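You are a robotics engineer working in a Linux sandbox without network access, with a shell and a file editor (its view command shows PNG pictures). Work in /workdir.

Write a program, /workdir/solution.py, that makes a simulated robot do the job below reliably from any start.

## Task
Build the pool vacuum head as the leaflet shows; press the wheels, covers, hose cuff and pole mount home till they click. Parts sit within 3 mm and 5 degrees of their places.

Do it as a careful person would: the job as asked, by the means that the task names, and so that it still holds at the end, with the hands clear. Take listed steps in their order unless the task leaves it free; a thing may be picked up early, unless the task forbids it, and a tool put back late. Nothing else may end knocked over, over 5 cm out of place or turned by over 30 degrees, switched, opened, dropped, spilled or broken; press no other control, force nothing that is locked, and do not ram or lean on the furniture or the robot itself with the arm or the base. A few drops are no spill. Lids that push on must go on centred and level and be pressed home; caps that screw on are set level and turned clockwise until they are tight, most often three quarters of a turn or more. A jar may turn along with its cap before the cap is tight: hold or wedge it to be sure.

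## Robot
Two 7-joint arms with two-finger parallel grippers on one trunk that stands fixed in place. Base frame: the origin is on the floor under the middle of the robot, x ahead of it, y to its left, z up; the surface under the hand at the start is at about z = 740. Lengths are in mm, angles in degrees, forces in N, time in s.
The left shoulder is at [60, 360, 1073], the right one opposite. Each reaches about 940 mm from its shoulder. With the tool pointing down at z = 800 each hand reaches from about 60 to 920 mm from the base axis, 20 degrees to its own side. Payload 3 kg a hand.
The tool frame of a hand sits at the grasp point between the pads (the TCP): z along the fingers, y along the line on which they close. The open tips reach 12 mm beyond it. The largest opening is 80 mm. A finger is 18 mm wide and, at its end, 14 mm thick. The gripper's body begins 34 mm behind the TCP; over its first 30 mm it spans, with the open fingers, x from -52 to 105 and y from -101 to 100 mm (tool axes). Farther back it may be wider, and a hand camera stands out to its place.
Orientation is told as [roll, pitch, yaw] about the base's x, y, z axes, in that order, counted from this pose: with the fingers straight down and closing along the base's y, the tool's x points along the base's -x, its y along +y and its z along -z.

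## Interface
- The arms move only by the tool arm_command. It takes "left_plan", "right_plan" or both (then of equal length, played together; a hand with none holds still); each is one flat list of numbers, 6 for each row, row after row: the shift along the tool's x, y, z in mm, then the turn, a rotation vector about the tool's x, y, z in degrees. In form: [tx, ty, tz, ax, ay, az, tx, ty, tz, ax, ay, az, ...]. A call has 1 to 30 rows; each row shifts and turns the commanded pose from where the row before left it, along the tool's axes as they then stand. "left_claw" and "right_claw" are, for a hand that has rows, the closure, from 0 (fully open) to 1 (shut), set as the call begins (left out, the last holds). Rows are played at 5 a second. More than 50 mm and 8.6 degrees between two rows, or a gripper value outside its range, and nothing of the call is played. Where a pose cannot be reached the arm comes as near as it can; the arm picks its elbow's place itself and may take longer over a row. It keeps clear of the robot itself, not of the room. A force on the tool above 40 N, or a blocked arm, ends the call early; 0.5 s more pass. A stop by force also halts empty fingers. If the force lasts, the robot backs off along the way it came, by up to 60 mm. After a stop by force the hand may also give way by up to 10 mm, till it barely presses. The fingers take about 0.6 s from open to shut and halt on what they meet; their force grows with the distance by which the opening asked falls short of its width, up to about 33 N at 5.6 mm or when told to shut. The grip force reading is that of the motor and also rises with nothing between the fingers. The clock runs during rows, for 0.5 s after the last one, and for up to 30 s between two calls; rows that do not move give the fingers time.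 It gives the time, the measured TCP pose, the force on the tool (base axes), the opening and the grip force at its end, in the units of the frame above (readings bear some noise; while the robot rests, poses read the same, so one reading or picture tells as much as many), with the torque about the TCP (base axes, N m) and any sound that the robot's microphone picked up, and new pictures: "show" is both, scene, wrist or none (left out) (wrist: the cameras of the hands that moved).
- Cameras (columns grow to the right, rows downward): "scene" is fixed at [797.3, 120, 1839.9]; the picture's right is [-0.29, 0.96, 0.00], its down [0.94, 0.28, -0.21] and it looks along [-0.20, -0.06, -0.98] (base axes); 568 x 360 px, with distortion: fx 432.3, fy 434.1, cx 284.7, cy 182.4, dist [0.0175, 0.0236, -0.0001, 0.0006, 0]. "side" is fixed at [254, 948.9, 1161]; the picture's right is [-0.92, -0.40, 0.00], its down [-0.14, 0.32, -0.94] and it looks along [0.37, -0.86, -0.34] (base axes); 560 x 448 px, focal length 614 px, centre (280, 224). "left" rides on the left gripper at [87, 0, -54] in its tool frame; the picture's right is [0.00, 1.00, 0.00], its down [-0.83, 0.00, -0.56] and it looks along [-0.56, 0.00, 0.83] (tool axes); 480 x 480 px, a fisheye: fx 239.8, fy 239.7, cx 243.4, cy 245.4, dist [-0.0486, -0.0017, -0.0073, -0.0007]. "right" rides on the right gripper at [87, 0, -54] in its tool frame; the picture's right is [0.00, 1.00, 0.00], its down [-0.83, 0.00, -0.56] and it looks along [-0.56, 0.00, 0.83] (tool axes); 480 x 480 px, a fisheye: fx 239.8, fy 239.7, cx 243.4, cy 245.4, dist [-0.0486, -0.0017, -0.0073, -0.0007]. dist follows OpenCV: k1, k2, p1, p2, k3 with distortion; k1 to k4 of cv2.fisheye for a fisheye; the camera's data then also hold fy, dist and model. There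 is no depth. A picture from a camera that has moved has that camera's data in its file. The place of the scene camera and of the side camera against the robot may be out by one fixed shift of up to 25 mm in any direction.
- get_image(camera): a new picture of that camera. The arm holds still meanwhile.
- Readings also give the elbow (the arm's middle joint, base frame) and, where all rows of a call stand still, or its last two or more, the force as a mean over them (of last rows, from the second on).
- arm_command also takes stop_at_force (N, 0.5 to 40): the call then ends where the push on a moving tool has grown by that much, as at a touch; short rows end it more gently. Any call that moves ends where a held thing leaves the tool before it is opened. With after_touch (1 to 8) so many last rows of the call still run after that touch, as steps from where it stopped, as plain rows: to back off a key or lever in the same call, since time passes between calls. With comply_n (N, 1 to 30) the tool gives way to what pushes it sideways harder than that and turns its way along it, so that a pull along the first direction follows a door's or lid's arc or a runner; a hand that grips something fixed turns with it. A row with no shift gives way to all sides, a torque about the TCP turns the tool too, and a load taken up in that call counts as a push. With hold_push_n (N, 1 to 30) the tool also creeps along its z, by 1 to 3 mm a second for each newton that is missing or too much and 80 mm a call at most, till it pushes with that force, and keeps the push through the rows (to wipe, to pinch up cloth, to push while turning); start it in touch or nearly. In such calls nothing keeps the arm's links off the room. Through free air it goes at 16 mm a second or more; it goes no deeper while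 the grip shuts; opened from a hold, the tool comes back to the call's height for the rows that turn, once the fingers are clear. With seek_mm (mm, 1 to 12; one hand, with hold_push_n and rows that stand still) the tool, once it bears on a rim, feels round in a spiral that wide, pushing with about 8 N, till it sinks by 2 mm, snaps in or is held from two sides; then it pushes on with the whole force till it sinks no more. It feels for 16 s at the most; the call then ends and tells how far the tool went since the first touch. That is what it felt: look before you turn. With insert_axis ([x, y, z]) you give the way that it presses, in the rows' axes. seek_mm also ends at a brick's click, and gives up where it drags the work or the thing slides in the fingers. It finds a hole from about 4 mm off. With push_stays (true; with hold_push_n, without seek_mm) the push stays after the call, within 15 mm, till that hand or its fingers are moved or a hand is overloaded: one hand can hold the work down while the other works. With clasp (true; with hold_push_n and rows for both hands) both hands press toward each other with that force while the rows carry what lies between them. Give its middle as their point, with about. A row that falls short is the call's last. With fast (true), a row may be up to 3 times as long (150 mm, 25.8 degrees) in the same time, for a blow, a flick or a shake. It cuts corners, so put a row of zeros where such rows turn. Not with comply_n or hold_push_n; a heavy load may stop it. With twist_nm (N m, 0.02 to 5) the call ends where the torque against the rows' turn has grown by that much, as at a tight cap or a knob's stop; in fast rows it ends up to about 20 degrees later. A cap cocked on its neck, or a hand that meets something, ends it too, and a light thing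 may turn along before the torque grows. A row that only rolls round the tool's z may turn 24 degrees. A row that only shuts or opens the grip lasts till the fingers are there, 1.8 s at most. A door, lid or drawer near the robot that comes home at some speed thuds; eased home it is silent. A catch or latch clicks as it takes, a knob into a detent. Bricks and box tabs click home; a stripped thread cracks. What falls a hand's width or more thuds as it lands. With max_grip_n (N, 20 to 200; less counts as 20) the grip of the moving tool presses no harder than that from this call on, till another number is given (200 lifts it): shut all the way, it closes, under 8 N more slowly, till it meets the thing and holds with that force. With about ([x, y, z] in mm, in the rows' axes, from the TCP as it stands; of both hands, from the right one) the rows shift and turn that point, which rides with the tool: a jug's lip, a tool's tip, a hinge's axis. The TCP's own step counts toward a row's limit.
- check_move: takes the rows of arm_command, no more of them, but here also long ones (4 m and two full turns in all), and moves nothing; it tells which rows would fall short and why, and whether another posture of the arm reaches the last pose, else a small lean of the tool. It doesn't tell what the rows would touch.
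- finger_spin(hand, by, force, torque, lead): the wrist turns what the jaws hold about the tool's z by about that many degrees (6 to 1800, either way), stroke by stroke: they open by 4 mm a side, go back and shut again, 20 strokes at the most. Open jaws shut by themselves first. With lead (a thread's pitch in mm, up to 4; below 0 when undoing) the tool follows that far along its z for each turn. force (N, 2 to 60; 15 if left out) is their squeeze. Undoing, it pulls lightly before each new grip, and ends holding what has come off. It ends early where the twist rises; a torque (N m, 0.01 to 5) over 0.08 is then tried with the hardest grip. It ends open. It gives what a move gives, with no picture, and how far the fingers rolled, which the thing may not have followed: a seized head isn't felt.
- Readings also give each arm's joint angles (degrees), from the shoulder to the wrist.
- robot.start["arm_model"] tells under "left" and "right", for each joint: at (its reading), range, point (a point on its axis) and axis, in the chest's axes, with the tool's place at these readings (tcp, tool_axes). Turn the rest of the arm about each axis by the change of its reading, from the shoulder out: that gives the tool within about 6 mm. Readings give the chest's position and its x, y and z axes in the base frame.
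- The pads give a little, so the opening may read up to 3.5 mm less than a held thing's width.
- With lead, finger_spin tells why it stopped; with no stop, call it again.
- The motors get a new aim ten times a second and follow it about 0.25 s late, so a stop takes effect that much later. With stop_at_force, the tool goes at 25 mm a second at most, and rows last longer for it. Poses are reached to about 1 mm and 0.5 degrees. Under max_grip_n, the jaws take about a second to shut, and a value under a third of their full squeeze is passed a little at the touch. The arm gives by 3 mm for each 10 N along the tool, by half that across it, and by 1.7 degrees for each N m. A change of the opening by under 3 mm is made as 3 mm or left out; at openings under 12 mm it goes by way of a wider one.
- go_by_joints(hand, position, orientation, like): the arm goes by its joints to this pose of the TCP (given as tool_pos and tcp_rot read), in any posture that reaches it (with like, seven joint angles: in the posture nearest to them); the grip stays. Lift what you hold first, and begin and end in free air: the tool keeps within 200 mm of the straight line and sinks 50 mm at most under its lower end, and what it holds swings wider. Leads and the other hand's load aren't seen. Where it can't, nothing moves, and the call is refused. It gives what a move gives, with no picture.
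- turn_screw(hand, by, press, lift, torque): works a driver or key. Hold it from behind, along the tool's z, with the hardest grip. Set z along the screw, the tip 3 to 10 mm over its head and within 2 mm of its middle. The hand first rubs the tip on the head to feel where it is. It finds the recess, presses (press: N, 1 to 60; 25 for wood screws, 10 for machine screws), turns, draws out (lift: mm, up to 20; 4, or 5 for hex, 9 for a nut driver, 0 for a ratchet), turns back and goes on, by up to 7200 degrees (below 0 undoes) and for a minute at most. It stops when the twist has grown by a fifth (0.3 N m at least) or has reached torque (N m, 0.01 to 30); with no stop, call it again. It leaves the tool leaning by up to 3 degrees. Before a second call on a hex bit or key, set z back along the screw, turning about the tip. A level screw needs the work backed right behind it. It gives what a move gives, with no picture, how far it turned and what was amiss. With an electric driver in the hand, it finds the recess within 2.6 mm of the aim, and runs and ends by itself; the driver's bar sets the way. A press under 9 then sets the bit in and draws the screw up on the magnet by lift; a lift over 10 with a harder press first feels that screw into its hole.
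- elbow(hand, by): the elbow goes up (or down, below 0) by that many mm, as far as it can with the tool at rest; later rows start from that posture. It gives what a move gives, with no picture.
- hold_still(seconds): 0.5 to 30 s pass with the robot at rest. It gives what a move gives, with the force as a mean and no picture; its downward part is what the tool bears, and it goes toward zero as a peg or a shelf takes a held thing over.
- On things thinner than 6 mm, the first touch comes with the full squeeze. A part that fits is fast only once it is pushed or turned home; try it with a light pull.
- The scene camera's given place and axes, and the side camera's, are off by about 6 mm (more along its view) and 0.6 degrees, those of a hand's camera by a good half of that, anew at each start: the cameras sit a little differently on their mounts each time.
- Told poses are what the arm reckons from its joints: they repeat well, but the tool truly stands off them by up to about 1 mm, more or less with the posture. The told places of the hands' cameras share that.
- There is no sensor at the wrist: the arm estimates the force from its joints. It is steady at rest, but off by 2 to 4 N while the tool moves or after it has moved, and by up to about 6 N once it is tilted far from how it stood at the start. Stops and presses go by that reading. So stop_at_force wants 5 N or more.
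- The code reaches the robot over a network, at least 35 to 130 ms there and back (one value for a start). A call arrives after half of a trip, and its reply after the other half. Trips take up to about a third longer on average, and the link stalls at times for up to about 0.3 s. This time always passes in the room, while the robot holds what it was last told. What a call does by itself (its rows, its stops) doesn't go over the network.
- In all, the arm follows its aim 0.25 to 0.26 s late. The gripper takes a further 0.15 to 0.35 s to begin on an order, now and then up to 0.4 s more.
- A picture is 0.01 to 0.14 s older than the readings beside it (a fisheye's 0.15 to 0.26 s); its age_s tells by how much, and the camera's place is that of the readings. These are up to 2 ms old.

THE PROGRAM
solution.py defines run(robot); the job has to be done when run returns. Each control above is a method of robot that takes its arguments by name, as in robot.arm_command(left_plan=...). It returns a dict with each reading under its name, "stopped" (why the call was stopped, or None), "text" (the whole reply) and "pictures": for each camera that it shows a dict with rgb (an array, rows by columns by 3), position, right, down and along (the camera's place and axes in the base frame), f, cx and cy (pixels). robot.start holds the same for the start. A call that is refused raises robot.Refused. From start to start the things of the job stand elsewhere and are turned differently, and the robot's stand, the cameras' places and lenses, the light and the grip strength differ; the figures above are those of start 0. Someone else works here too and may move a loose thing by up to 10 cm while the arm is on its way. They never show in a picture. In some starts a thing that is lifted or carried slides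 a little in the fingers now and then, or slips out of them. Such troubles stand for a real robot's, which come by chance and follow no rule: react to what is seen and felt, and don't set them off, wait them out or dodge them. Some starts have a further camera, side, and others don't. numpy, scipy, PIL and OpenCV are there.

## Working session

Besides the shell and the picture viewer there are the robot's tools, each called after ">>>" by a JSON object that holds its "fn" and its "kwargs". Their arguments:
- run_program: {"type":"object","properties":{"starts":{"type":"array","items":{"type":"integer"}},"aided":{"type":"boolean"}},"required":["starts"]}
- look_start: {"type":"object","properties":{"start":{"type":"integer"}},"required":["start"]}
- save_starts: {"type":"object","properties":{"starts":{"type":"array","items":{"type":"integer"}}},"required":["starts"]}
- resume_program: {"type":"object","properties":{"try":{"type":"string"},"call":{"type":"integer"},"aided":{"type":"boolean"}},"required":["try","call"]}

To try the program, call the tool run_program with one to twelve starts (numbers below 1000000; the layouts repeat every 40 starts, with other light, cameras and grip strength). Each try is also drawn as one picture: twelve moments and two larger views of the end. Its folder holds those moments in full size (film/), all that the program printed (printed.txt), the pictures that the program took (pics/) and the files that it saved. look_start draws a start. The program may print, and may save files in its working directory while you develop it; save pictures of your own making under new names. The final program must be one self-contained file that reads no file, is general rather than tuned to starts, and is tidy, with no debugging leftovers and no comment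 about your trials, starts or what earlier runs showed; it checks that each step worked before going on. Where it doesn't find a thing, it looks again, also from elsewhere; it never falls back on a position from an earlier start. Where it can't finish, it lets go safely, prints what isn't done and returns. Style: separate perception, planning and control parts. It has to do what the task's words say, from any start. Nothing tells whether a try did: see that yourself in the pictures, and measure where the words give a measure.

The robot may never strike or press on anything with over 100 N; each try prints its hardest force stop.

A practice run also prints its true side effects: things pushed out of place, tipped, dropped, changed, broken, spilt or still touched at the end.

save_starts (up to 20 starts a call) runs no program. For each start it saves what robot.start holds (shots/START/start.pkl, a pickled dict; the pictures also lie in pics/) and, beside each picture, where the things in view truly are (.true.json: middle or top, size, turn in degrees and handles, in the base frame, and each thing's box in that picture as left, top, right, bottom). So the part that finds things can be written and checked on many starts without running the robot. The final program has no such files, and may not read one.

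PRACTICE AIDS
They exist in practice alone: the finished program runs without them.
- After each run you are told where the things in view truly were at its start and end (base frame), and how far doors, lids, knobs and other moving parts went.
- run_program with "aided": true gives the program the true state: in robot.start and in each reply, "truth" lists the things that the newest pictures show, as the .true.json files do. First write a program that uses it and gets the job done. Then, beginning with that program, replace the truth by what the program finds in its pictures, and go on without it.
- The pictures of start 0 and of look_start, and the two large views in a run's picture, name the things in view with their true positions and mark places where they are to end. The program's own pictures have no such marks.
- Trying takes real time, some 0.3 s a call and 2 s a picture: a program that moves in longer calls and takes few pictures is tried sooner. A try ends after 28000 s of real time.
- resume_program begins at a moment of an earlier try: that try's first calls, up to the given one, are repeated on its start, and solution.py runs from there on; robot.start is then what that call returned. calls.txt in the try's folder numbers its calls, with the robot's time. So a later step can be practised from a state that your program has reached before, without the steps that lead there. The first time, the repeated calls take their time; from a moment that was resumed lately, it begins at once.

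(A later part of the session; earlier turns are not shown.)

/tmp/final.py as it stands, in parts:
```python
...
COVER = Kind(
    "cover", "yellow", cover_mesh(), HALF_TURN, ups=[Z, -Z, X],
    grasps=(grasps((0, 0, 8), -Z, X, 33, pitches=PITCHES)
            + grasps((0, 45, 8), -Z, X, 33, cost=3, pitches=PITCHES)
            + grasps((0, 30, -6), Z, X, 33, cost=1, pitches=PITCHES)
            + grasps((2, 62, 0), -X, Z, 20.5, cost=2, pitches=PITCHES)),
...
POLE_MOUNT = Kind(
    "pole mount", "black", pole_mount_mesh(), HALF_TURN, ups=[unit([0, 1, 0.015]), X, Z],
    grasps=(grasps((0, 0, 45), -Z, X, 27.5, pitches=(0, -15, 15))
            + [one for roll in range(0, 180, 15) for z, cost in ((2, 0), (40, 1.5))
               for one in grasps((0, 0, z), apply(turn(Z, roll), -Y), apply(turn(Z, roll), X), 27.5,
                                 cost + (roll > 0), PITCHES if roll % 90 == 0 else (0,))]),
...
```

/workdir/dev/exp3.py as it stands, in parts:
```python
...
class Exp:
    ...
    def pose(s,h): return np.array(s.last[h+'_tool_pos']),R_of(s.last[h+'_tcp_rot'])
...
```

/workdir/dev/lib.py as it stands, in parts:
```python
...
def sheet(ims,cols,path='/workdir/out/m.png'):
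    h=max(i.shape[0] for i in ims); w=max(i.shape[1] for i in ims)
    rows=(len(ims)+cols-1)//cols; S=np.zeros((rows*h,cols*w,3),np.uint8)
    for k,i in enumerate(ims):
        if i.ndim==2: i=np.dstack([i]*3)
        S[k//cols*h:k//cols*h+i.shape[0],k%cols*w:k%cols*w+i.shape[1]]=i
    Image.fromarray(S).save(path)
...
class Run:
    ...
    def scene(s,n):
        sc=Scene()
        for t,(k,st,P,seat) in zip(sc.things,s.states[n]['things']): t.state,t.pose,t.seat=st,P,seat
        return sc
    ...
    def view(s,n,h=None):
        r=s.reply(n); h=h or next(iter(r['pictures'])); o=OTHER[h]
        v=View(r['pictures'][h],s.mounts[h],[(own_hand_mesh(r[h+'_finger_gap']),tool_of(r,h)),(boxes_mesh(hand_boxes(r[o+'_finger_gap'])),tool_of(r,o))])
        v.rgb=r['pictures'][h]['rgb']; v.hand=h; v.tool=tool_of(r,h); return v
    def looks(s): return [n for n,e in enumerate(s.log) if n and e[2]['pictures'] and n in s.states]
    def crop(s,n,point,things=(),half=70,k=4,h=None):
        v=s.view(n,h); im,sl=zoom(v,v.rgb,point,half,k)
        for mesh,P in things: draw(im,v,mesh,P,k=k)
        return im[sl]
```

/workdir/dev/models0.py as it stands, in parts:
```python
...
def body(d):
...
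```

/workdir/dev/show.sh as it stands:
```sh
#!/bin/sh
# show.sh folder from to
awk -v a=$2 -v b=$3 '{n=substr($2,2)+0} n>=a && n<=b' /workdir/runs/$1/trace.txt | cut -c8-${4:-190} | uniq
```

```bash
cd /workdir/dev; ./show.sh 021_start39 322 380 170 | grep -v "hold "; echo ......; ./show.sh 021_start39 422 560 170 | grep -v "hold \|sits" | cut -c1-150
```

```text
#322 SETBACK CHAOS drop of cover
#322 LOOKFOR cover
#324    follow body 1 True q0.65 617.1 14.1 740.0 d -0.6 0.3 -0.1 0.2deg 
#326    follow body 1 True q0.61 617.3 14.2 739.9 d 0.1 0.1 -0.2 0.1deg 
#326    find cover 1 thorough ['cover 655 -19 762 up -1.0 -0.1 -0.2 q0.55 err -1 5 -7 tilt 164']
#326 PICK cover right cost 34.6
#329    follow cover 1 True q0.61 654.3 -16.4 764.8 d -0.7 2.3 2.7 3.8deg  err -2 8 -4 tilt 164
#329    follow cover 1 True q0.56 653.9 -16.5 765.4 d -0.4 -0.1 0.7 0.6deg  err -2 7 -4 tilt 164
#329    follow body 1 True q0.69 617.2 13.9 740.0 d -0.0 -0.3 0.2 0.1deg 
#331    follow cover 1 True q0.39 654.4 -15.9 763.8 d 0.5 0.6 -1.7 2.2deg  err -2 8 -5 tilt 164
#331    follow cover 2 True q0.40 655.5 -16.0 763.0 d 1.1 -0.0 -0.7 2.0deg  err -0 8 -6 tilt 164
#331    follow body 1 True q0.70 617.5 14.1 740.0 d 0.3 0.2 -0.0 0.0deg 
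#334 SETBACK the fingers missed the cover
#335 PICK cover left cost 35.4
#339    follow cover 1 False q0.25 655.5 -16.0 763.0 d 0.0 0.0 0.0 0.0deg  err -0 18 -5 tilt 162
#339    find cover 1  ['cover 660 -37 767 up 1.0 0.1 0.3 q0.43 err 4 -3 -1 tilt 162']
#339 SETBACK the cover is no longer where it was
#340 PICK cover right cost 32.8
#344    follow cover 1 True q0.47 657.5 -38.5 768.0 d -2.2 -1.1 0.7 3.3deg  err 1 -5 0 tilt 162
#344    follow cover 1 True q0.48 657.5 -38.6 768.1 d 0.0 -0.1 0.1 0.5deg  err 2 -5 0 tilt 162
#344    follow body 1 True q0.60 617.7 5.5 740.3 d 0.2 -8.7 0.2 1.3deg 
#346    follow cover 1 True q0.44 656.9 -39.0 769.3 d -0.6 -0.5 1.1 1.6deg  err 1 -5 1 tilt 162
#346    follow cover 2 True q0.43 657.0 -39.0 769.1 d 0.1 0.1 -0.2 0.3deg  err 1 -5 1 tilt 162
#346    follow body 1 True q0.74 618.0 5.6 740.1 d 0.4 0.2 -0.1 0.1deg 
#349 SETBACK the fingers missed the cover
#350 PICK cover left cost 32.6
#354    follow cover 1 False q0.13 657.0 -39.0 769.1 d 0.0 0.0 0.0 0.0deg  err -0 13 1 tilt 161
#354    find cover 1  []
#354 SETBACK the cover is no longer where it was
#355 LOOKFOR cover
#358    follow body 1 False q0.26 618.0 5.6 740.1 d 0.0 0.0 0.0 0.0deg 
#358    find body 1  ['body 620 -14 740 up -0.0 -0.0 1.0 q0.62']
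#358    find cover 1  []
#360    follow body 1 True q0.63 619.3 -13.8 740.2 d -0.3 0.1 0.1 0.2deg 
#360    find cover 1 thorough ['cover 657 -52 768 up 0.3 -0.0 -0.9 q0.70 err -0 -0 -0 tilt 161']
#360 PICK cover right cost 40.5
#363    follow cover 1 True q0.70 656.6 -51.2 766.7 d -0.1 0.8 -1.1 1.2deg  err -0 1 -1 tilt 161
#363    follow cover 1 True q0.70 656.6 -51.2 766.6 d -0.0 0.0 -0.1 0.1deg  err -0 1 -1 tilt 161
#363    follow body 1 True q0.82 619.4 -13.7 740.4 d 0.1 0.2 0.2 0.1deg 
#365    follow cover 1 True q0.68 656.9 -51.5 767.3 d 0.3 -0.3 0.6 1.3deg  err -0 1 -1 tilt 161
#365    follow cover 2 True q0.67 656.9 -51.4 767.2 d -0.1 0.1 -0.1 0.4deg  err -0 1 -1 tilt 161
#365    follow body 1 True q0.73 619.7 -13.6 740.5 d 0.3 0.0 0.1 0.0deg 
#368    closed right 682.0 -50.6 776.4 ROUGH w 49 lean 1 gap 32.5 off -0.3 -0.1 -0.4 0.1 -0.1 0.0
#369 SETDOWN right
#373    glide right STOP {'pace': 1.5, 'touch': 6} to goal -0.5 -0.7 -6.7 part in body 64.6 -219.5 9.0
#375 LOOKFOR cover
#377    follow body 1 True q0.79 619.7 -16.9 739.4 d -0.0 -3.2 -1.1 0.9deg 
#379    find cover 1 thorough ['cover 396 -93 749 up 0.0 -0.0 -1.0 q0.66 err -1 0 -1 tilt 180']
......
#423    follow body 2 True q0.81 619.3 -16.5 740.0 d -0.4 0.3 0.4 0.1deg 
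#427    follow body 4 True q0.80 619.2 -16.5 739.9 d -0.1 0.0 -0.0 0.0deg 
#427 PICK cover left cost 2.1
#431    follow cover 1 True q0.95 402.1 80.2 749.8 d 0.7 0.1 -0.3 6.3deg  err 0 0 -0 tilt 0
#431    follow cover 1 True q0.95 402.1 80.2 749.8 d -0.0 0.0 0.0 0.0deg  err 0 0 -0 tilt 0
#433    follow cover 1 True q0.95 402.1 80.0 749.9 d 0.0 -0.2 0.1 0.4deg  err 0 -0 -0 tilt 0
#433    follow cover 2 True q0.95 402.1 80.1 749.9 d -0.0 0.1 -0.0 0.5deg  err 0 0 -0 tilt 0
#436    closed left 401.7 80.2 757.9  w 33 lean 1 gap 31.8 off 0.3 0.0 -0.0 0.0 0.1 0.0
#437 INSERT left seat 0 cost 0.6 lean 0
#439    follow body 1 True q0.71 620.0 -16.5 740.1 d 0.8 0.0 0.2 0.1deg 
#441    follow body 1 True q0.67 620.0 -16.4 740.2 d 0.0 0.0 0.1 0.1deg 
#444    glide left STOP {'pace': 1.0, 'touch': 6} to goal -0.5 0.0 -3.8 part in body -70.9 2.9 28.9
#445    glide left ran {'pace': 1.0} to goal -0.3 -1.2 0.2 part in body -68.0 -1.5 29.0
#446    glide left ran {'pace': 1.0} to goal -0.1 -0.4 -0.2 part in body -67.7 -1.2 27.3
#447    glide left ran {'pace': 2.0} to goal 0.6 0.2 0.1 part in body -67.8 -0.6 25.1
#448    text arm_command ['heard: snap']
#448    glide left STOP {'pace': 1.0, 'touch': 22} to goal 0.0 0.4 -22.0 part in body -67.6 -0.0 23.3
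#451    follow body 1 True q0.73 619.1 -16.8 740.1 d -0.9 -0.4 -0.2 0.1deg 
#451    missing cover seated False 1.00 0.96
#456    follow body 2 True q0.81 618.6 -16.8 740.0 d -0.6 -0.1 -0.1 0.1deg 
#456 PICK cover right cost 11.5
#459    follow cover 1 False q0.01 396.4 -92.9 749.5 d 0.0 0.0 0.0 0.0deg  err -54 5 -1 tilt 180
#459    find cover 1  ['cover 451 -98 749 up 0.0 0.0 -1.0 q0.73 err 1 -0 -1 tilt 180']
#459 SETBACK the cover is no longer where it was
#464    follow body 2 True q0.80 618.8 -16.8 740.0 d 0.2 0.0 0.1 0.0deg 
#464 PICK cover right cost 11.4
#467    follow cover 1 True q0.91 450.1 -98.0 749.5 d -0.8 0.3 0.3 0.3deg  err 0 -0 -1 tilt 180
#467    follow cover 1 True q0.91 450.1 -98.0 749.5 d 0.0 0.0 -0.0 0.0deg  err 0 -0 -1 tilt 180
#469    follow cover 1 True q0.67 449.8 -97.9 749.6 d -0.3 0.2 0.1 0.2deg  err -0 0 -0 tilt 180
#469    follow cover 2 True q0.73 449.9 -97.9 749.5 d 0.1 -0.0 -0.1 0.0deg  err -0 0 -0 tilt 180
#472    closed right 475.7 -113.2 755.7  w 33 lean 1 gap 31.8 off -0.1 -0.0 0.1 -0.0 -0.1 0.0
#473 HANDOVER right cost 9.7
#483    closed left 460.8 6.3 894.9  w 33 lean 90 gap 32.2 off 0.5 -0.0 0.1 -0.0 -0.1 0.0
#485 INSERT left seat 1 cost 0.7 lean 0
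#489 SETBACK CHAOS drop of cover
#489 LOOKFOR cover
#492    follow body 1 True q0.47 618.8 -16.3 739.8 d -0.0 0.5 -0.2 0.1deg 
#494    follow body 1 True q0.49 618.5 -16.7 740.0 d -0.2 -0.4 0.2 0.1deg 
#494    find cover 1 thorough ['cover 620 -111 770 up 1.0 -0.0 0.0 q0.51 err -0 -5 -2 tilt 144']
#494 PICK cover right cost 32.2
#497    follow cover 1 True q0.75 620.4 -112.2 770.7 d 0.5 -1.1 0.8 1.1deg  err 0 -6 -1 tilt 144
#497    follow cover 1 True q0.77 620.6 -112.3 770.8 d 0.2 -0.1 0.1 0.7deg  err 1 -6 -1 tilt 144
#497    follow body 1 True q0.60 618.7 -16.7 740.2 d 0.2 0.0 0.2 0.1deg 
#499    follow cover 1 True q0.64 619.9 -111.9 770.9 d -0.8 0.4 0.1 3.7deg  err -0 -6 -1 tilt 144
#499    follow cover 2 True q0.63 619.6 -111.9 771.6 d -0.2 -0.0 0.7 0.6deg  err -0 -6 -0 tilt 144
#499    follow body 1 True q0.69 618.8 -16.6 740.3 d 0.1 0.1 0.1 0.1deg 
#500    glide right STOP {'pace': 3, 'touch': 7} to goal -0.6 -2.1 -7.6 
#501    glide right STOP {'pace': 3, 'touch': 7} to goal -0.5 -1.0 -5.3 
#501 SETBACK the right hand was held up on its way
#502 PICK cover left cost 32.2
#506    follow cover 1 True q0.63 620.2 -114.6 776.7 d 0.5 -2.6 5.1 4.5deg  err 0 -6 5 tilt 149
#506    follow cover 1 True q0.64 620.2 -114.6 777.6 d 0.0 -0.0 0.9 0.4deg  err 0 -6 6 tilt 149
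#506    follow body 1 True q0.57 619.3 -19.1 740.1 d 0.5 -2.5 -0.1 0.1deg 
#508    follow cover 1 True q0.67 620.0 -114.5 777.2 d -0.2 0.1 -0.3 1.9deg  err -0 -6 5 tilt 149
#508    follow cover 2 True q0.66 619.8 -114.4 777.7 d -0.1 0.1 0.5 0.6deg  err -0 -5 6 tilt 149
#508    follow body 1 True q0.61 619.3 -18.9 740.1 d 0.1 0.2 -0.0 0.1deg 
#510 SETBACK the left hand was held up on its way
#511 PICK cover right cost 32.3
#515    follow cover 1 True q0.67 618.5 -114.3 779.9 d -1.4 0.2 2.2 2.0deg  err 0 -5 8 tilt 148
#515    follow cover 1 True q0.68 618.5 -114.1 780.4 d 0.0 0.1 0.4 0.6deg  err 0 -5 8 tilt 148
#515    follow body 1 True q0.67 618.7 -18.6 740.1 d -0.7 0.3 -0.0 0.1deg 
#517    follow cover 1 True q0.58 618.6 -113.9 777.7 d 0.2 0.3 -2.7 1.5deg  err 1 -5 6 tilt 148
#517    follow cover 2 True q0.60 618.5 -113.8 777.8 d -0.2 0.1 0.1 0.1deg  err 0 -5 6 tilt 148
#517    follow body 1 True q0.67 619.0 -18.6 740.3 d 0.3 0.0 0.2 0.1deg 
#520 SETBACK the fingers missed the cover
#521 PICK cover left cost 32.4
#525    follow cover 1 False q0.23 618.5 -113.8 777.8 d 0.0 0.0 0.0 0.0deg  err 0 10 6 tilt 145
#525    find cover 1  []
#525 SETBACK the cover is no longer where it was
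#526 LOOKFOR cover
#529    follow body 1 True q0.33 618.8 -33.7 740.1 d -0.1 -15.1 -0.2 0.6deg 
#531    follow body 1 True q0.45 619.4 -33.7 740.1 d 0.5 0.1 -0.0 0.2deg 
#531    find cover 1 thorough ['cover 620 -126 768 up 1.0 -0.0 -0.1 q0.50 err 2 -2 -4 tilt 145']
#531 PICK cover right cost 32.7
#534    follow cover 1 True q0.77 618.3 -127.9 771.3 d -1.8 -2.3 3.1 2.1deg  err 0 -4 -1 tilt 145
#534    follow cover 1 True q0.81 618.6 -128.0 772.0 d 0.3 -0.0 0.7 0.3deg  err 1 -4 -0 tilt 145
#534    follow body 1 True q0.59 619.6 -34.2 740.3 d 0.2 -0.5 0.2 0.1deg 
#536    follow cover 1 True q0.72 617.7 -127.4 770.5 d -0.9 0.6 -1.5 1.6deg  err -0 -3 -2 tilt 145
#536    follow cover 2 True q0.69 618.4 -127.8 770.4 d 0.7 -0.4 -0.0 1.1deg  err 0 -4 -2 tilt 145
#536    follow body 1 True q0.66 619.5 -34.2 740.4 d -0.1 0.0 0.1 0.1deg 
#537    glide right STOP {'pace': 3, 'touch': 7} to goal -0.3 -1.6 -9.4 
#538    glide right STOP {'pace': 3, 'touch': 7} to goal -0.1 -1.9 -8.6 
#538 SETBACK the right hand was held up on its way
#539 PICK cover left cost 32.5
#543    follow cover 1 True q0.67 617.9 -129.8 773.9 d -0.6 -2.0 3.4 4.4deg  err 1 -5 2 tilt 148
#543    follow cover 1 True q0.73 612.5 -129.8 774.5 d -5.4 -0.0 0.6 1.7deg  err -5 -5 3 tilt 148
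#543    follow body 1 True q0.54 620.0 -35.2 739.8 d 0.5 -1.0 -0.6 0.1deg 
#545    follow cover 1 True q0.68 612.2 -130.1 774.8 d -0.2 -0.2 0.2 1.3deg  err -5 -5 3 tilt 148
#545    follow cover 2 True q0.70 612.3 -130.1 774.9 d 0.0 0.0 0.1 0.2deg  err -5 -5 3 tilt 148
#545    follow body 1 True q0.51 619.8 -35.2 740.2 d -0.2 -0.1 0.4 0.1deg 
#546    glide left STOP {'pace': 3, 'touch': 7} to goal -0.7 -0.9 -7.1 
#547    glide left STOP {'pace': 3, 'touch': 7} to goal -0.2 -0.7 -5.2 
#547 SETBACK the left hand was held up on its way
#548 PICK cover right cost 33.4
#552    follow cover 1 True q0.66 617.3 -132.2 775.5 d 5.0 -2.2 0.6 3.5deg  err 0 -4 3 tilt 151
#552    follow cover 1 True q0.66 617.7 -132.3 775.7 d 0.4 -0.1 0.2 1.1deg  err 1 -4 4 tilt 151
#552    follow body 1 True q0.53 619.9 -37.2 740.5 d 0.1 -2.0 0.3 0.1deg 
#554    follow cover 1 True q0.75 614.0 -132.1 780.1 d -3.6 0.1 4.3 1.6deg  err -3 -4 8 tilt 151
#554    follow cover 2 True q0.64 614.2 -132.5 780.7 d 0.2 -0.3 0.6 0.8deg  err -3 -4 9 tilt 151
#557 SETBACK the fingers missed the cover
#558 PICK cover left cost 14.5
```

```bash
cd /workdir/dev; ./show.sh 021_start39 600 900 170 | grep -v "follow \|sits" | cut -c1-150
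```

```text
#604    find cover 1 thorough ['cover 404 -1 756 up 1.0 0.0 0.0 q0.75 err 0 -0 -0 tilt 90']
#609 PICK cover left cost 11.8
#618    closed left 364.5 -49.3 760.2  w 20 lean 15 gap 19.9 off -0.1 -0.0 -0.2 0.0 0.1 0.0
#619 HANDOVER left cost 7.8
#625    hold True -0.7 -0.6 0.6 0.0 -0.4 -0.2  sup 0.82 0.83
#630    closed right 490.1 -129.8 846.5  w 33 lean 45 gap 31.8 off 0.1 -0.0 0.1 0.0 0.2 -0.0
#632 INSERT right seat 1 cost 0.6 lean 0
#637    hold False 0.1 -0.0 0.1 -0.0 0.2 0.0  sup 0.75 0.75
#637 SETBACK the cover can't be made out in the fingers
#638 SETDOWN right
#642    glide right STOP {'pace': 1.5, 'touch': 6} to goal -0.5 -0.6 -12.7 part in body -81.1 -226.3 10.5
#644 LOOKFOR cover
#649    find cover 1 thorough ['cover 379 -0 750 up -0.0 0.0 -1.0 q0.73 err 0 -0 0 tilt 180']
#654 PICK cover left cost 11.3
#663    closed left 409.4 -0.5 755.4  w 33 lean 0 gap 31.8 off -0.2 -0.0 0.2 0.0 0.2 -0.0
#664 HANDOVER left cost 9.5
#669    hold True 0.2 -0.3 0.3 0.0 -0.3 0.1  sup 0.69 0.69
#674    closed right 460.3 -6.1 895.2  w 33 lean 90 gap 32.2 off 0.2 0.0 0.3 0.0 -0.1 0.0
#676 INSERT right seat 1 cost 0.6 lean 0
#681    hold True 0.5 0.4 0.5 -0.1 0.4 -0.1  sup 0.80 0.80
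#683    hold True 0.4 0.2 0.3 -0.1 0.3 -0.1  sup 0.78 0.78
#686    glide right STOP {'pace': 1.0, 'touch': 6} to goal -0.0 -0.0 -4.2 part in body 70.9 2.3 29.4
#687    glide right ran {'pace': 1.0} to goal -0.3 0.8 0.2 part in body 67.6 -1.6 29.5
#688    glide right ran {'pace': 1.0} to goal 0.4 0.3 0.3 part in body 67.5 -1.7 26.8
#689    glide right ran {'pace': 2.0} to goal 0.2 -0.1 0.1 part in body 67.8 -0.2 25.0
#690    text arm_command ['heard: snap']
#690    glide right STOP {'pace': 1.0, 'touch': 22} to goal -0.2 -0.5 -21.6 part in body 67.5 0.3 22.9
#693    missing cover seated False 1.00 0.95
#693 PICK hose cuff left cost 9.6
#702    closed left 790.3 280.8 762.6  w 38 lean 11 gap 36.4 off 0.2 0.0 0.7 -0.0 0.1 0.0
#703 HANDOVER left cost 8.7
#710    hold True 0.6 -0.6 -0.4 -0.1 0.2 0.2  sup 0.79 0.77
#715    closed right 460.1 109.5 856.5  w 37 lean 52 gap 35.7 off 0.1 0.0 -0.2 -0.0 0.0 -0.0
#717 INSERT right seat 0 cost 0.5 lean 0
#723 SETBACK CHAOS drop of hose cuff
#723 LOOKFOR hose cuff
#727    find hose cuff 1 thorough ['hose cuff 616 -86 776 up 0.7 -0.7 -0.2 q0.60 err 0 -0 -1 tilt 101']
#727 PICK hose cuff right cost 13.8
#735    closed right 618.4 -85.1 788.9  w 59 lean 11 gap 58.4 off 0.3 0.0 0.0 -0.0 0.0 0.0
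#736 HANDOVER right cost 8.9
#743    hold True -0.3 0.4 -0.0 -0.1 0.0 -0.2  sup 0.61 0.61
#748    closed left 460.6 132.4 857.3  w 37 lean 52 gap 36.4 off -0.1 -0.0 0.2 0.0 -0.0 -0.0
#750 INSERT left seat 0 cost 1.1 lean 15
#756    hold True 0.2 -0.2 -0.4 -0.0 -0.6 0.0  sup 0.51 0.52
#758    hold True 0.3 -0.4 -0.1 -0.0 -0.5 0.0  sup 0.57 0.57
#760    glide left STOP {'pace': 1.0, 'touch': 6} to goal -0.2 -0.3 -5.2 part in body -0.1 -25.9 44.0
#761    text arm_command ['heard: snap']
#761    glide left STOP {'pace': 1.0, 'touch': 22} to goal -0.1 0.3 -22.5 part in body 0.5 -25.8 42.3
#764    missing hose cuff seated False 1.00 0.71
#764 PICK pole mount left cost 8.9
#772    closed left 574.6 425.5 754.4  w 28 lean 1 gap 26.2 off -0.1 -0.0 -0.2 -0.1 0.3 -0.0
#773 HANDOVER left cost 7.6
#780    hold True 0.3 -0.6 1.0 -0.4 0.2 -0.2 SLID sup 0.50 0.50
#785    closed right 459.7 -134.2 865.8  w 28 lean 45 gap 26.9 off -0.1 -0.0 0.1 -0.0 0.2 0.1
#787 INSERT right seat 0 cost 0.4 lean 0
#793 SETBACK CHAOS drop of pole mount
#793 LOOKFOR pole mount
#797    find pole mount 1 thorough ['pole mount 591 -93 767 up 0.0 1.0 0.0 q0.55 err -1 -0 0 tilt 89']
#797 PICK pole mount left cost 48.3
#805    text arm_command ['heard: pop', 'stops so far: 1, the hardest at 40 N', 'stopped in row 1 (left hand): the force on the tool passed its limit 
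#806    text arm_command ['stops so far: 1, the hardest at 40 N']
#806 SETBACK the fingers missed the pole mount
#807    text arm_command ['stops so far: 1, the hardest at 40 N']
#807 PICK pole mount right cost 45.7
#808    text go_by_joints ['stops so far: 1, the hardest at 40 N']
#809    text go_by_joints ['stops so far: 1, the hardest at 40 N']
#810    text arm_command ['stops so far: 1, the hardest at 40 N']
#811    text arm_command ['stops so far: 1, the hardest at 40 N']
#812    text arm_command ['stops so far: 1, the hardest at 40 N']
#813    text arm_command ['stops so far: 1, the hardest at 40 N']
#814    text arm_command ['stops so far: 1, the hardest at 40 N']
#815    text arm_command ['stops so far: 1, the hardest at 40 N']
#816    text arm_command ['stops so far: 1, the hardest at 40 N']
#816    closed right 573.0 -102.0 785.2 ROUGH w 60 lean 22 gap 58.4 off 0.4 -1.0 -2.0 0.3 0.0 0.3
#817    text arm_command ['stops so far: 1, the hardest at 40 N']
#817 SETDOWN right
#818    text arm_command ['stops so far: 1, the hardest at 40 N']
#819    text go_by_joints ['stops so far: 1, the hardest at 40 N']
#820    text go_by_joints ['heard: thud', 'stops so far: 1, the hardest at 40 N', 'stopped (right hand): the held thing left the tool; the commanded p
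#821    text arm_command ['stops so far: 1, the hardest at 40 N']
#821 SETBACK the pole mount slipped out of the fingers
#821 LOOKFOR pole mount
#822    text go_by_joints ['stops so far: 1, the hardest at 40 N']
#823    text arm_command ['stops so far: 1, the hardest at 40 N']
#824    text go_by_joints ['stops so far: 1, the hardest at 40 N']
#825    text arm_command ['stops so far: 1, the hardest at 40 N']
#825    find pole mount 1 thorough ['pole mount 423 30 754 up -0.0 1.0 0.0 q0.79 err 0 0 0 tilt 89']
#825 PICK pole mount right cost 9.1
#826    text go_by_joints ['stops so far: 1, the hardest at 40 N']
#827    text arm_command ['stops so far: 1, the hardest at 40 N']
#828    text arm_command ['stops so far: 1, the hardest at 40 N']
#829    text arm_command ['stops so far: 1, the hardest at 40 N']
#830    text arm_command ['stops so far: 1, the hardest at 40 N']
#831    text arm_command ['stops so far: 1, the hardest at 40 N']
#832    text arm_command ['stops so far: 1, the hardest at 40 N']
#833    text arm_command ['stops so far: 1, the hardest at 40 N']
#833    closed right 424.0 32.6 754.3  w 28 lean 1 gap 26.2 off -0.5 -0.0 0.1 0.2 0.1 0.0
#834    text arm_command ['stops so far: 1, the hardest at 40 N']
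#834 HANDOVER right cost 7.7
#835    text go_by_joints ['stops so far: 1, the hardest at 40 N']
#836    text go_by_joints ['stops so far: 1, the hardest at 40 N']
#837    text go_by_joints ['stops so far: 1, the hardest at 40 N']
#838    text go_by_joints ['stops so far: 1, the hardest at 40 N']
#839    text go_by_joints ['stops so far: 1, the hardest at 40 N']
#840    text arm_command ['stops so far: 1, the hardest at 40 N']
#841    text arm_command ['stops so far: 1, the hardest at 40 N']
#841    hold True 0.3 0.5 0.1 0.2 0.5 -0.1 SLID sup 0.57 0.57
#842    text arm_command ['stops so far: 1, the hardest at 40 N']
#843    text arm_command ['stops so far: 1, the hardest at 40 N']
#844    text arm_command ['stops so far: 1, the hardest at 40 N']
#845    text arm_command ['stops so far: 1, the hardest at 40 N']
#846    text arm_command ['stops so far: 1, the hardest at 40 N']
#846    closed left 460.5 -105.2 865.7  w 28 lean 45 gap 26.9 off 0.3 0.0 -0.1 -0.0 0.2 0.1
#847    text arm_command ['stops so far: 1, the hardest at 40 N']
#848    text arm_command ['stops so far: 1, the hardest at 40 N']
#848 INSERT left seat 0 cost 0.5 lean 0
#849    text go_by_joints ['stops so far: 1, the hardest at 40 N']
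#850    text go_by_joints ['stops so far: 1, the hardest at 40 N']
#851    text go_by_joints ['stops so far: 1, the hardest at 40 N']
#852    text go_by_joints ['stops so far: 1, the hardest at 40 N']
#853    text arm_command ['stops so far: 1, the hardest at 40 N']
#853    hold True 0.5 0.1 0.4 0.1 -0.5 -0.4 SLID sup 0.52 0.51
#854    text arm_command ['stops so far: 1, the hardest at 40 N']
#855    text arm_command ['stops so far: 1, the hardest at 40 N']
#855    hold True 0.1 -0.1 0.0 -0.0 0.0 -0.0 SLID sup 0.48 0.43
#856    text arm_command ['stops so far: 1, the hardest at 40 N']
#857    text arm_command ['stops so far: 1, the hardest at 40 N']
#858    text arm_command ['stops so far: 1, the hardest at 40 N']
#858    glide left STOP {'pace': 1.0, 'touch': 6} to goal -0.4 -0.2 -7.0 part in body -1.4 47.9 72.5
#859    text arm_command ['stops so far: 1, the hardest at 40 N']
#859    glide left ran {'pace': 1.0} to goal 0.6 1.0 -0.6 part in body -4.6 51.1 73.4
#860    text arm_command ['stops so far: 1, the hardest at 40 N']
#860    glide left ran {'pace': 1.0} to goal 0.2 0.5 -0.5 part in body -4.7 51.2 68.9
#861    text arm_command ['stops so far: 1, the hardest at 40 N']
#861    glide left ran {'pace': 2.0} to goal -0.6 -0.1 0.4 part in body -0.1 44.6 65.5
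#862    text arm_command ['heard: snap', 'stops so far: 1, the hardest at 40 N']
#862    glide left STOP {'pace': 1.0, 'touch': 22} to goal -0.8 0.2 -22.1 part in body 0.3 45.0 63.5
#863    text arm_command ['stops so far: 1, the hardest at 40 N']
#864    text arm_command ['stops so far: 1, the hardest at 40 N']
#865    text arm_command ['stops so far: 1, the hardest at 40 N']
#865    missing pole mount seated False 0.98 0.77
#866    text go_by_joints ['stops so far: 1, the hardest at 40 N']
#866 END cpu 316
```

```bash
cd /workdir/runs; cat */trace.txt | grep -o "heard: [a-z ,]*" | sort | uniq -c; grep -l "heard: pop" */trace.txt; grep -h "heard: [a-z ,]*" */trace.txt | grep -v "snap'\|thud'" | cut -c1-250; grep -c "heard: thud" */trace.txt | grep -v ":0" | tr '\n' ' '
```

```text
      2 heard: pop
    312 heard: snap
     20 heard: thud
      3 heard: thud, thud
021_start39/trace.txt
1399.7 #591    text arm_command ['heard: pop']
1893.4 #805    text arm_command ['heard: pop', 'stops so far: 1, the hardest at 40 N', 'stopped in row 1 (left hand): the force on the tool passed its limit at 40 N (the readings are from after the stop); the commanded pose is now the measured one']
013_start20/trace.txt:1 013_start39/trace.txt:1 013_start46/trace.txt:2 013_start5/trace.txt:2 013_start7/trace.txt:1 013_start9/trace.txt:1 014_start52/trace.txt:2 014_start55/trace.txt:1 017_start20/trace.txt:2 017_start39/trace.txt:2 017_start5/trace.txt:2 018_start101/trace.txt:1 018_start111/trace.txt:1 018_start112/trace.txt:2 021_start114/trace.txt:1 021_start39/trace.txt:1 
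```

```bash
cd /workdir/dev; cat > /tmp/a.py <<'E'
exec(open('/workdir/dev/lib.py').read())
R=Run('021_start39')
ims=[]
for n in R.looks():
    if n in (326,331,494,499,800,801,802,803):
        sc=R.scene(n); 
        ts=[t for t in sc.things if t.kind is (COVER if n<700 else POLE_MOUNT) and t.state!='seated' and t.pose is not None]
        t=min(ts,key=lambda t:np.linalg.norm(t.pose[:3,3]-sc.body.pose[:3,3]))
        ims.append(R.crop(n,t.pose[:3,3],[(t.kind.mesh,t.pose)],half=120,k=2)); print(n)
sheet(ims,3)
E
python /tmp/a.py
```

```text
326
331
494
499
801
803
```

View /workdir/out/m.png

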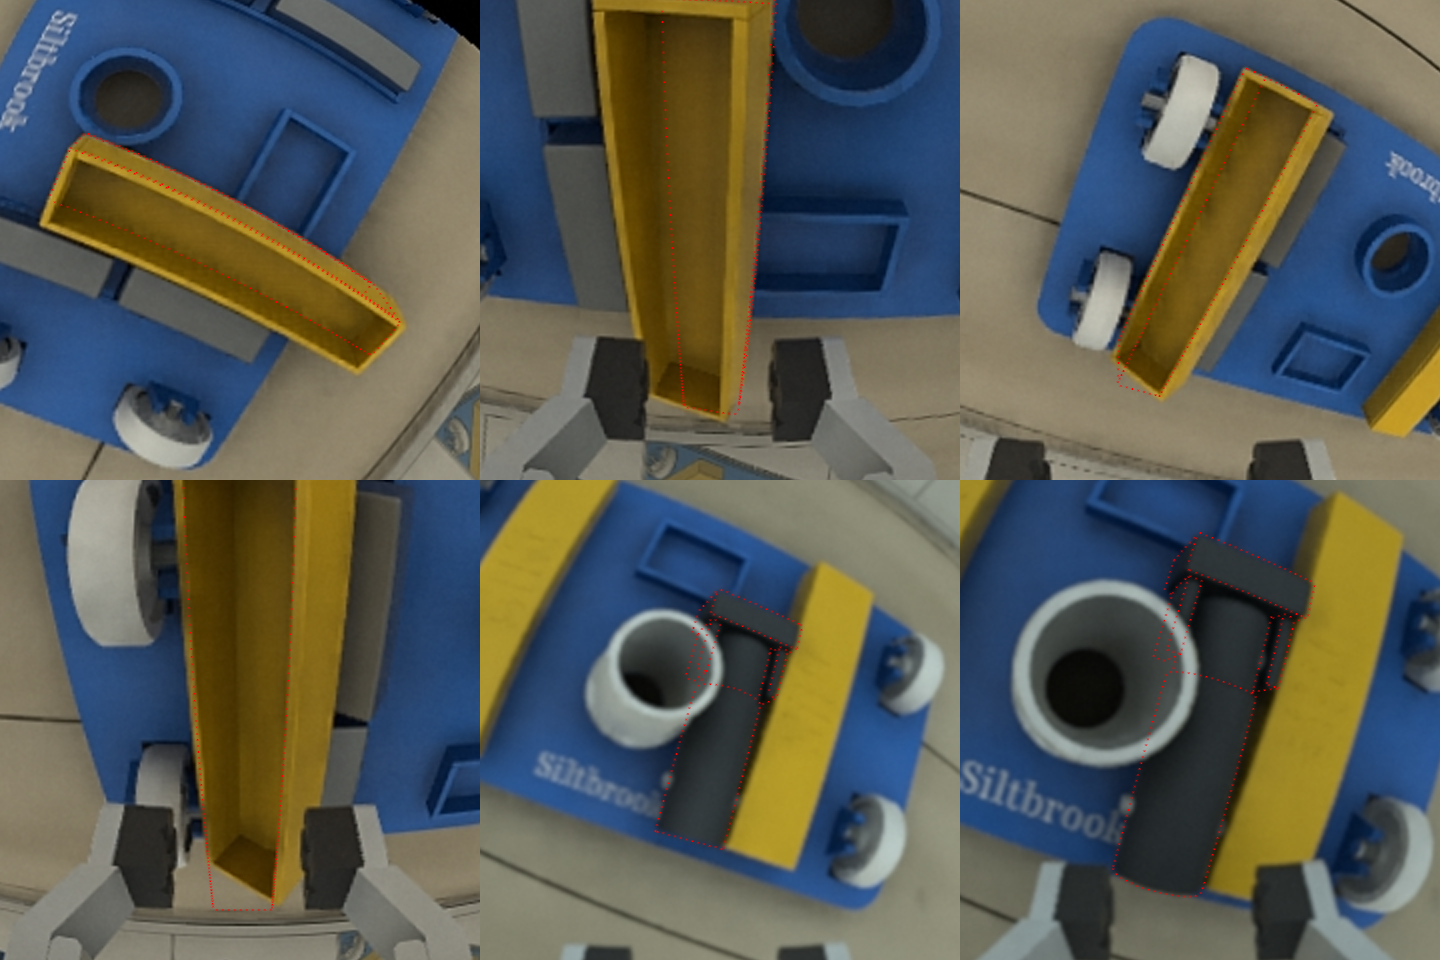

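```bash
cd /workdir/dev; ./show.sh 021_start39 558 600 170 | cut -c1-150; cat > /tmp/a.py <<'E'
exec(open('/workdir/dev/lib.py').read())
R=Run('021_start39')
ims=[]
L=[n for n in R.looks() if 575<n<700]
print(L)
for n in L:
    tr=R.log[n][2].get('truth'); tr=tr['things'] if isinstance(tr,dict) else tr
    if tr: print(n,[(t['name'][:8],t['centre'],t['yaw'],t.get('tilt')) for t in tr if t['name'] in('wheel',) and t['centre'][1]<-100])
sc=R.scene(L[-1])
for n in L[:6]: ims.append(R.view(n).rgb)
sheet(ims,3)
E
python /tmp/a.py | uniq -f1 | cut -c1-200
```

```text
#558 PICK cover left cost 14.5
#562    follow cover 1 False q0.29 614.2 -132.5 780.7 d 0.0 0.0 0.0 0.0deg  err 2 11 9 tilt 147
#562    find cover 1  []
#562 SETBACK the cover is no longer where it was
#563 LOOKFOR cover
#566    follow body 1 True q0.35 622.4 -51.8 740.1 d 2.5 -14.6 -0.4 3.0deg 
#568    follow body 1 True q0.49 622.7 -51.8 739.9 d 0.2 0.0 -0.2 0.2deg 
#568    find cover 1 thorough ['cover 611 -143 768 up 0.7 0.0 0.7 q0.63 err -1 -0 -4 tilt 147']
#568 PICK cover right cost 35.8
#571    follow cover 1 True q0.65 610.4 -143.4 766.2 d -0.4 0.1 -1.4 1.1deg  err -2 -0 -6 tilt 147
#571    follow cover 1 True q0.65 610.5 -143.3 766.1 d 0.0 0.0 -0.2 0.1deg  err -2 -0 -6 tilt 147
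#571    follow body 1 True q0.72 622.8 -51.9 739.9 d 0.1 -0.1 -0.0 0.1deg 
#573    follow cover 1 True q0.60 610.9 -143.8 765.9 d 0.4 -0.5 -0.2 2.4deg  err -1 -1 -6 tilt 147
#573    follow cover 2 True q0.59 610.7 -143.8 766.2 d -0.2 -0.0 0.3 0.6deg  err -1 -1 -6 tilt 147
#574    glide right STOP {'pace': 3, 'touch': 7} to goal 2.5 1.2 -10.8 
#575    glide right STOP {'pace': 3, 'touch': 7} to goal 1.7 1.1 -6.0 
#575 SETBACK the right hand was held up on its way
#576 PICK cover right cost 36.4
#579    follow cover 1 False q0.17 610.7 -143.8 766.2 d 0.0 0.0 0.0 0.0deg  err -15 25 -82 tilt 148
#579    find cover 1  []
#579 SETBACK the cover is no longer where it was
#580 LOOKFOR cover
#582    follow body 1 False q0.16 622.8 -51.9 739.9 d 0.0 0.0 0.0 0.0deg 
#582    find body 1  []
#582    find cover 1  []
#584    find body 1  []
#584    find cover 1  ['cover 608 -173 766 up 1.0 0.2 0.1 q0.78 err -8 -2 -12 tilt 82']
#584    find body 1 thorough ['body 623 -54 740 up 0.0 -0.0 1.0 q0.39']
#584 PICK cover right cost 36.0
#587    follow cover 1 True q0.89 609.3 -173.8 768.5 d 1.5 -0.8 2.5 1.1deg  err -7 -3 -10 tilt 82
#587    follow cover 1 True q0.90 609.3 -173.8 768.9 d 0.1 0.0 0.4 0.2deg  err -7 -3 -9 tilt 82
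#587    follow body 1 True q0.66 623.0 -54.1 739.8 d 0.2 0.2 -0.2 0.1deg 
#589    follow cover 1 True q0.83 607.3 -174.6 769.1 d -2.1 -0.8 0.2 3.3deg  err -9 -4 -9 tilt 82
#589    follow cover 2 True q0.63 609.0 -174.0 772.6 d 1.7 0.6 3.5 0.5deg  err -7 -3 -5 tilt 82
#589    follow body 1 True q0.68 623.0 -53.8 739.9 d -0.1 0.3 0.0 0.1deg 
#591    text arm_command ['heard: pop']
#592    closed right 617.8 -181.0 790.0 ROUGH w 28 lean 4 gap 19.9 off 0.5 0.8 -1.1 0.1 0.0 0.5
#593 SETDOWN right
#597    glide right STOP {'pace': 1.5, 'touch': 6} to goal -0.3 -1.0 -3.0 part in body -68.5 -218.8 6.9
#599 LOOKFOR cover
[579, 582, 584, 587, 589, 595, 602, 604, 607, 609, 613, 615, 625, 627, 637, 640, 647, 649, 652, 654, 658, 660, 669, 671, 681, 683, 693, 697, 699]
579 [('wheel', [677.0, -173.0, 763.0], 93.0, 153), ('wheel', [585.0, -179.0, 763.0], 94.0, 26)]
595 [('wheel', [668.0, -181.0, 763.0], 94.0, 153), ('wheel', [576.0, -190.0, 763.0], 94.0, 22)]
693 [('wheel', [668.0, -175.0, 763.0], 94.0, 153), ('wheel', [577.0, -184.0, 763.0], 94.0, 22)]
```

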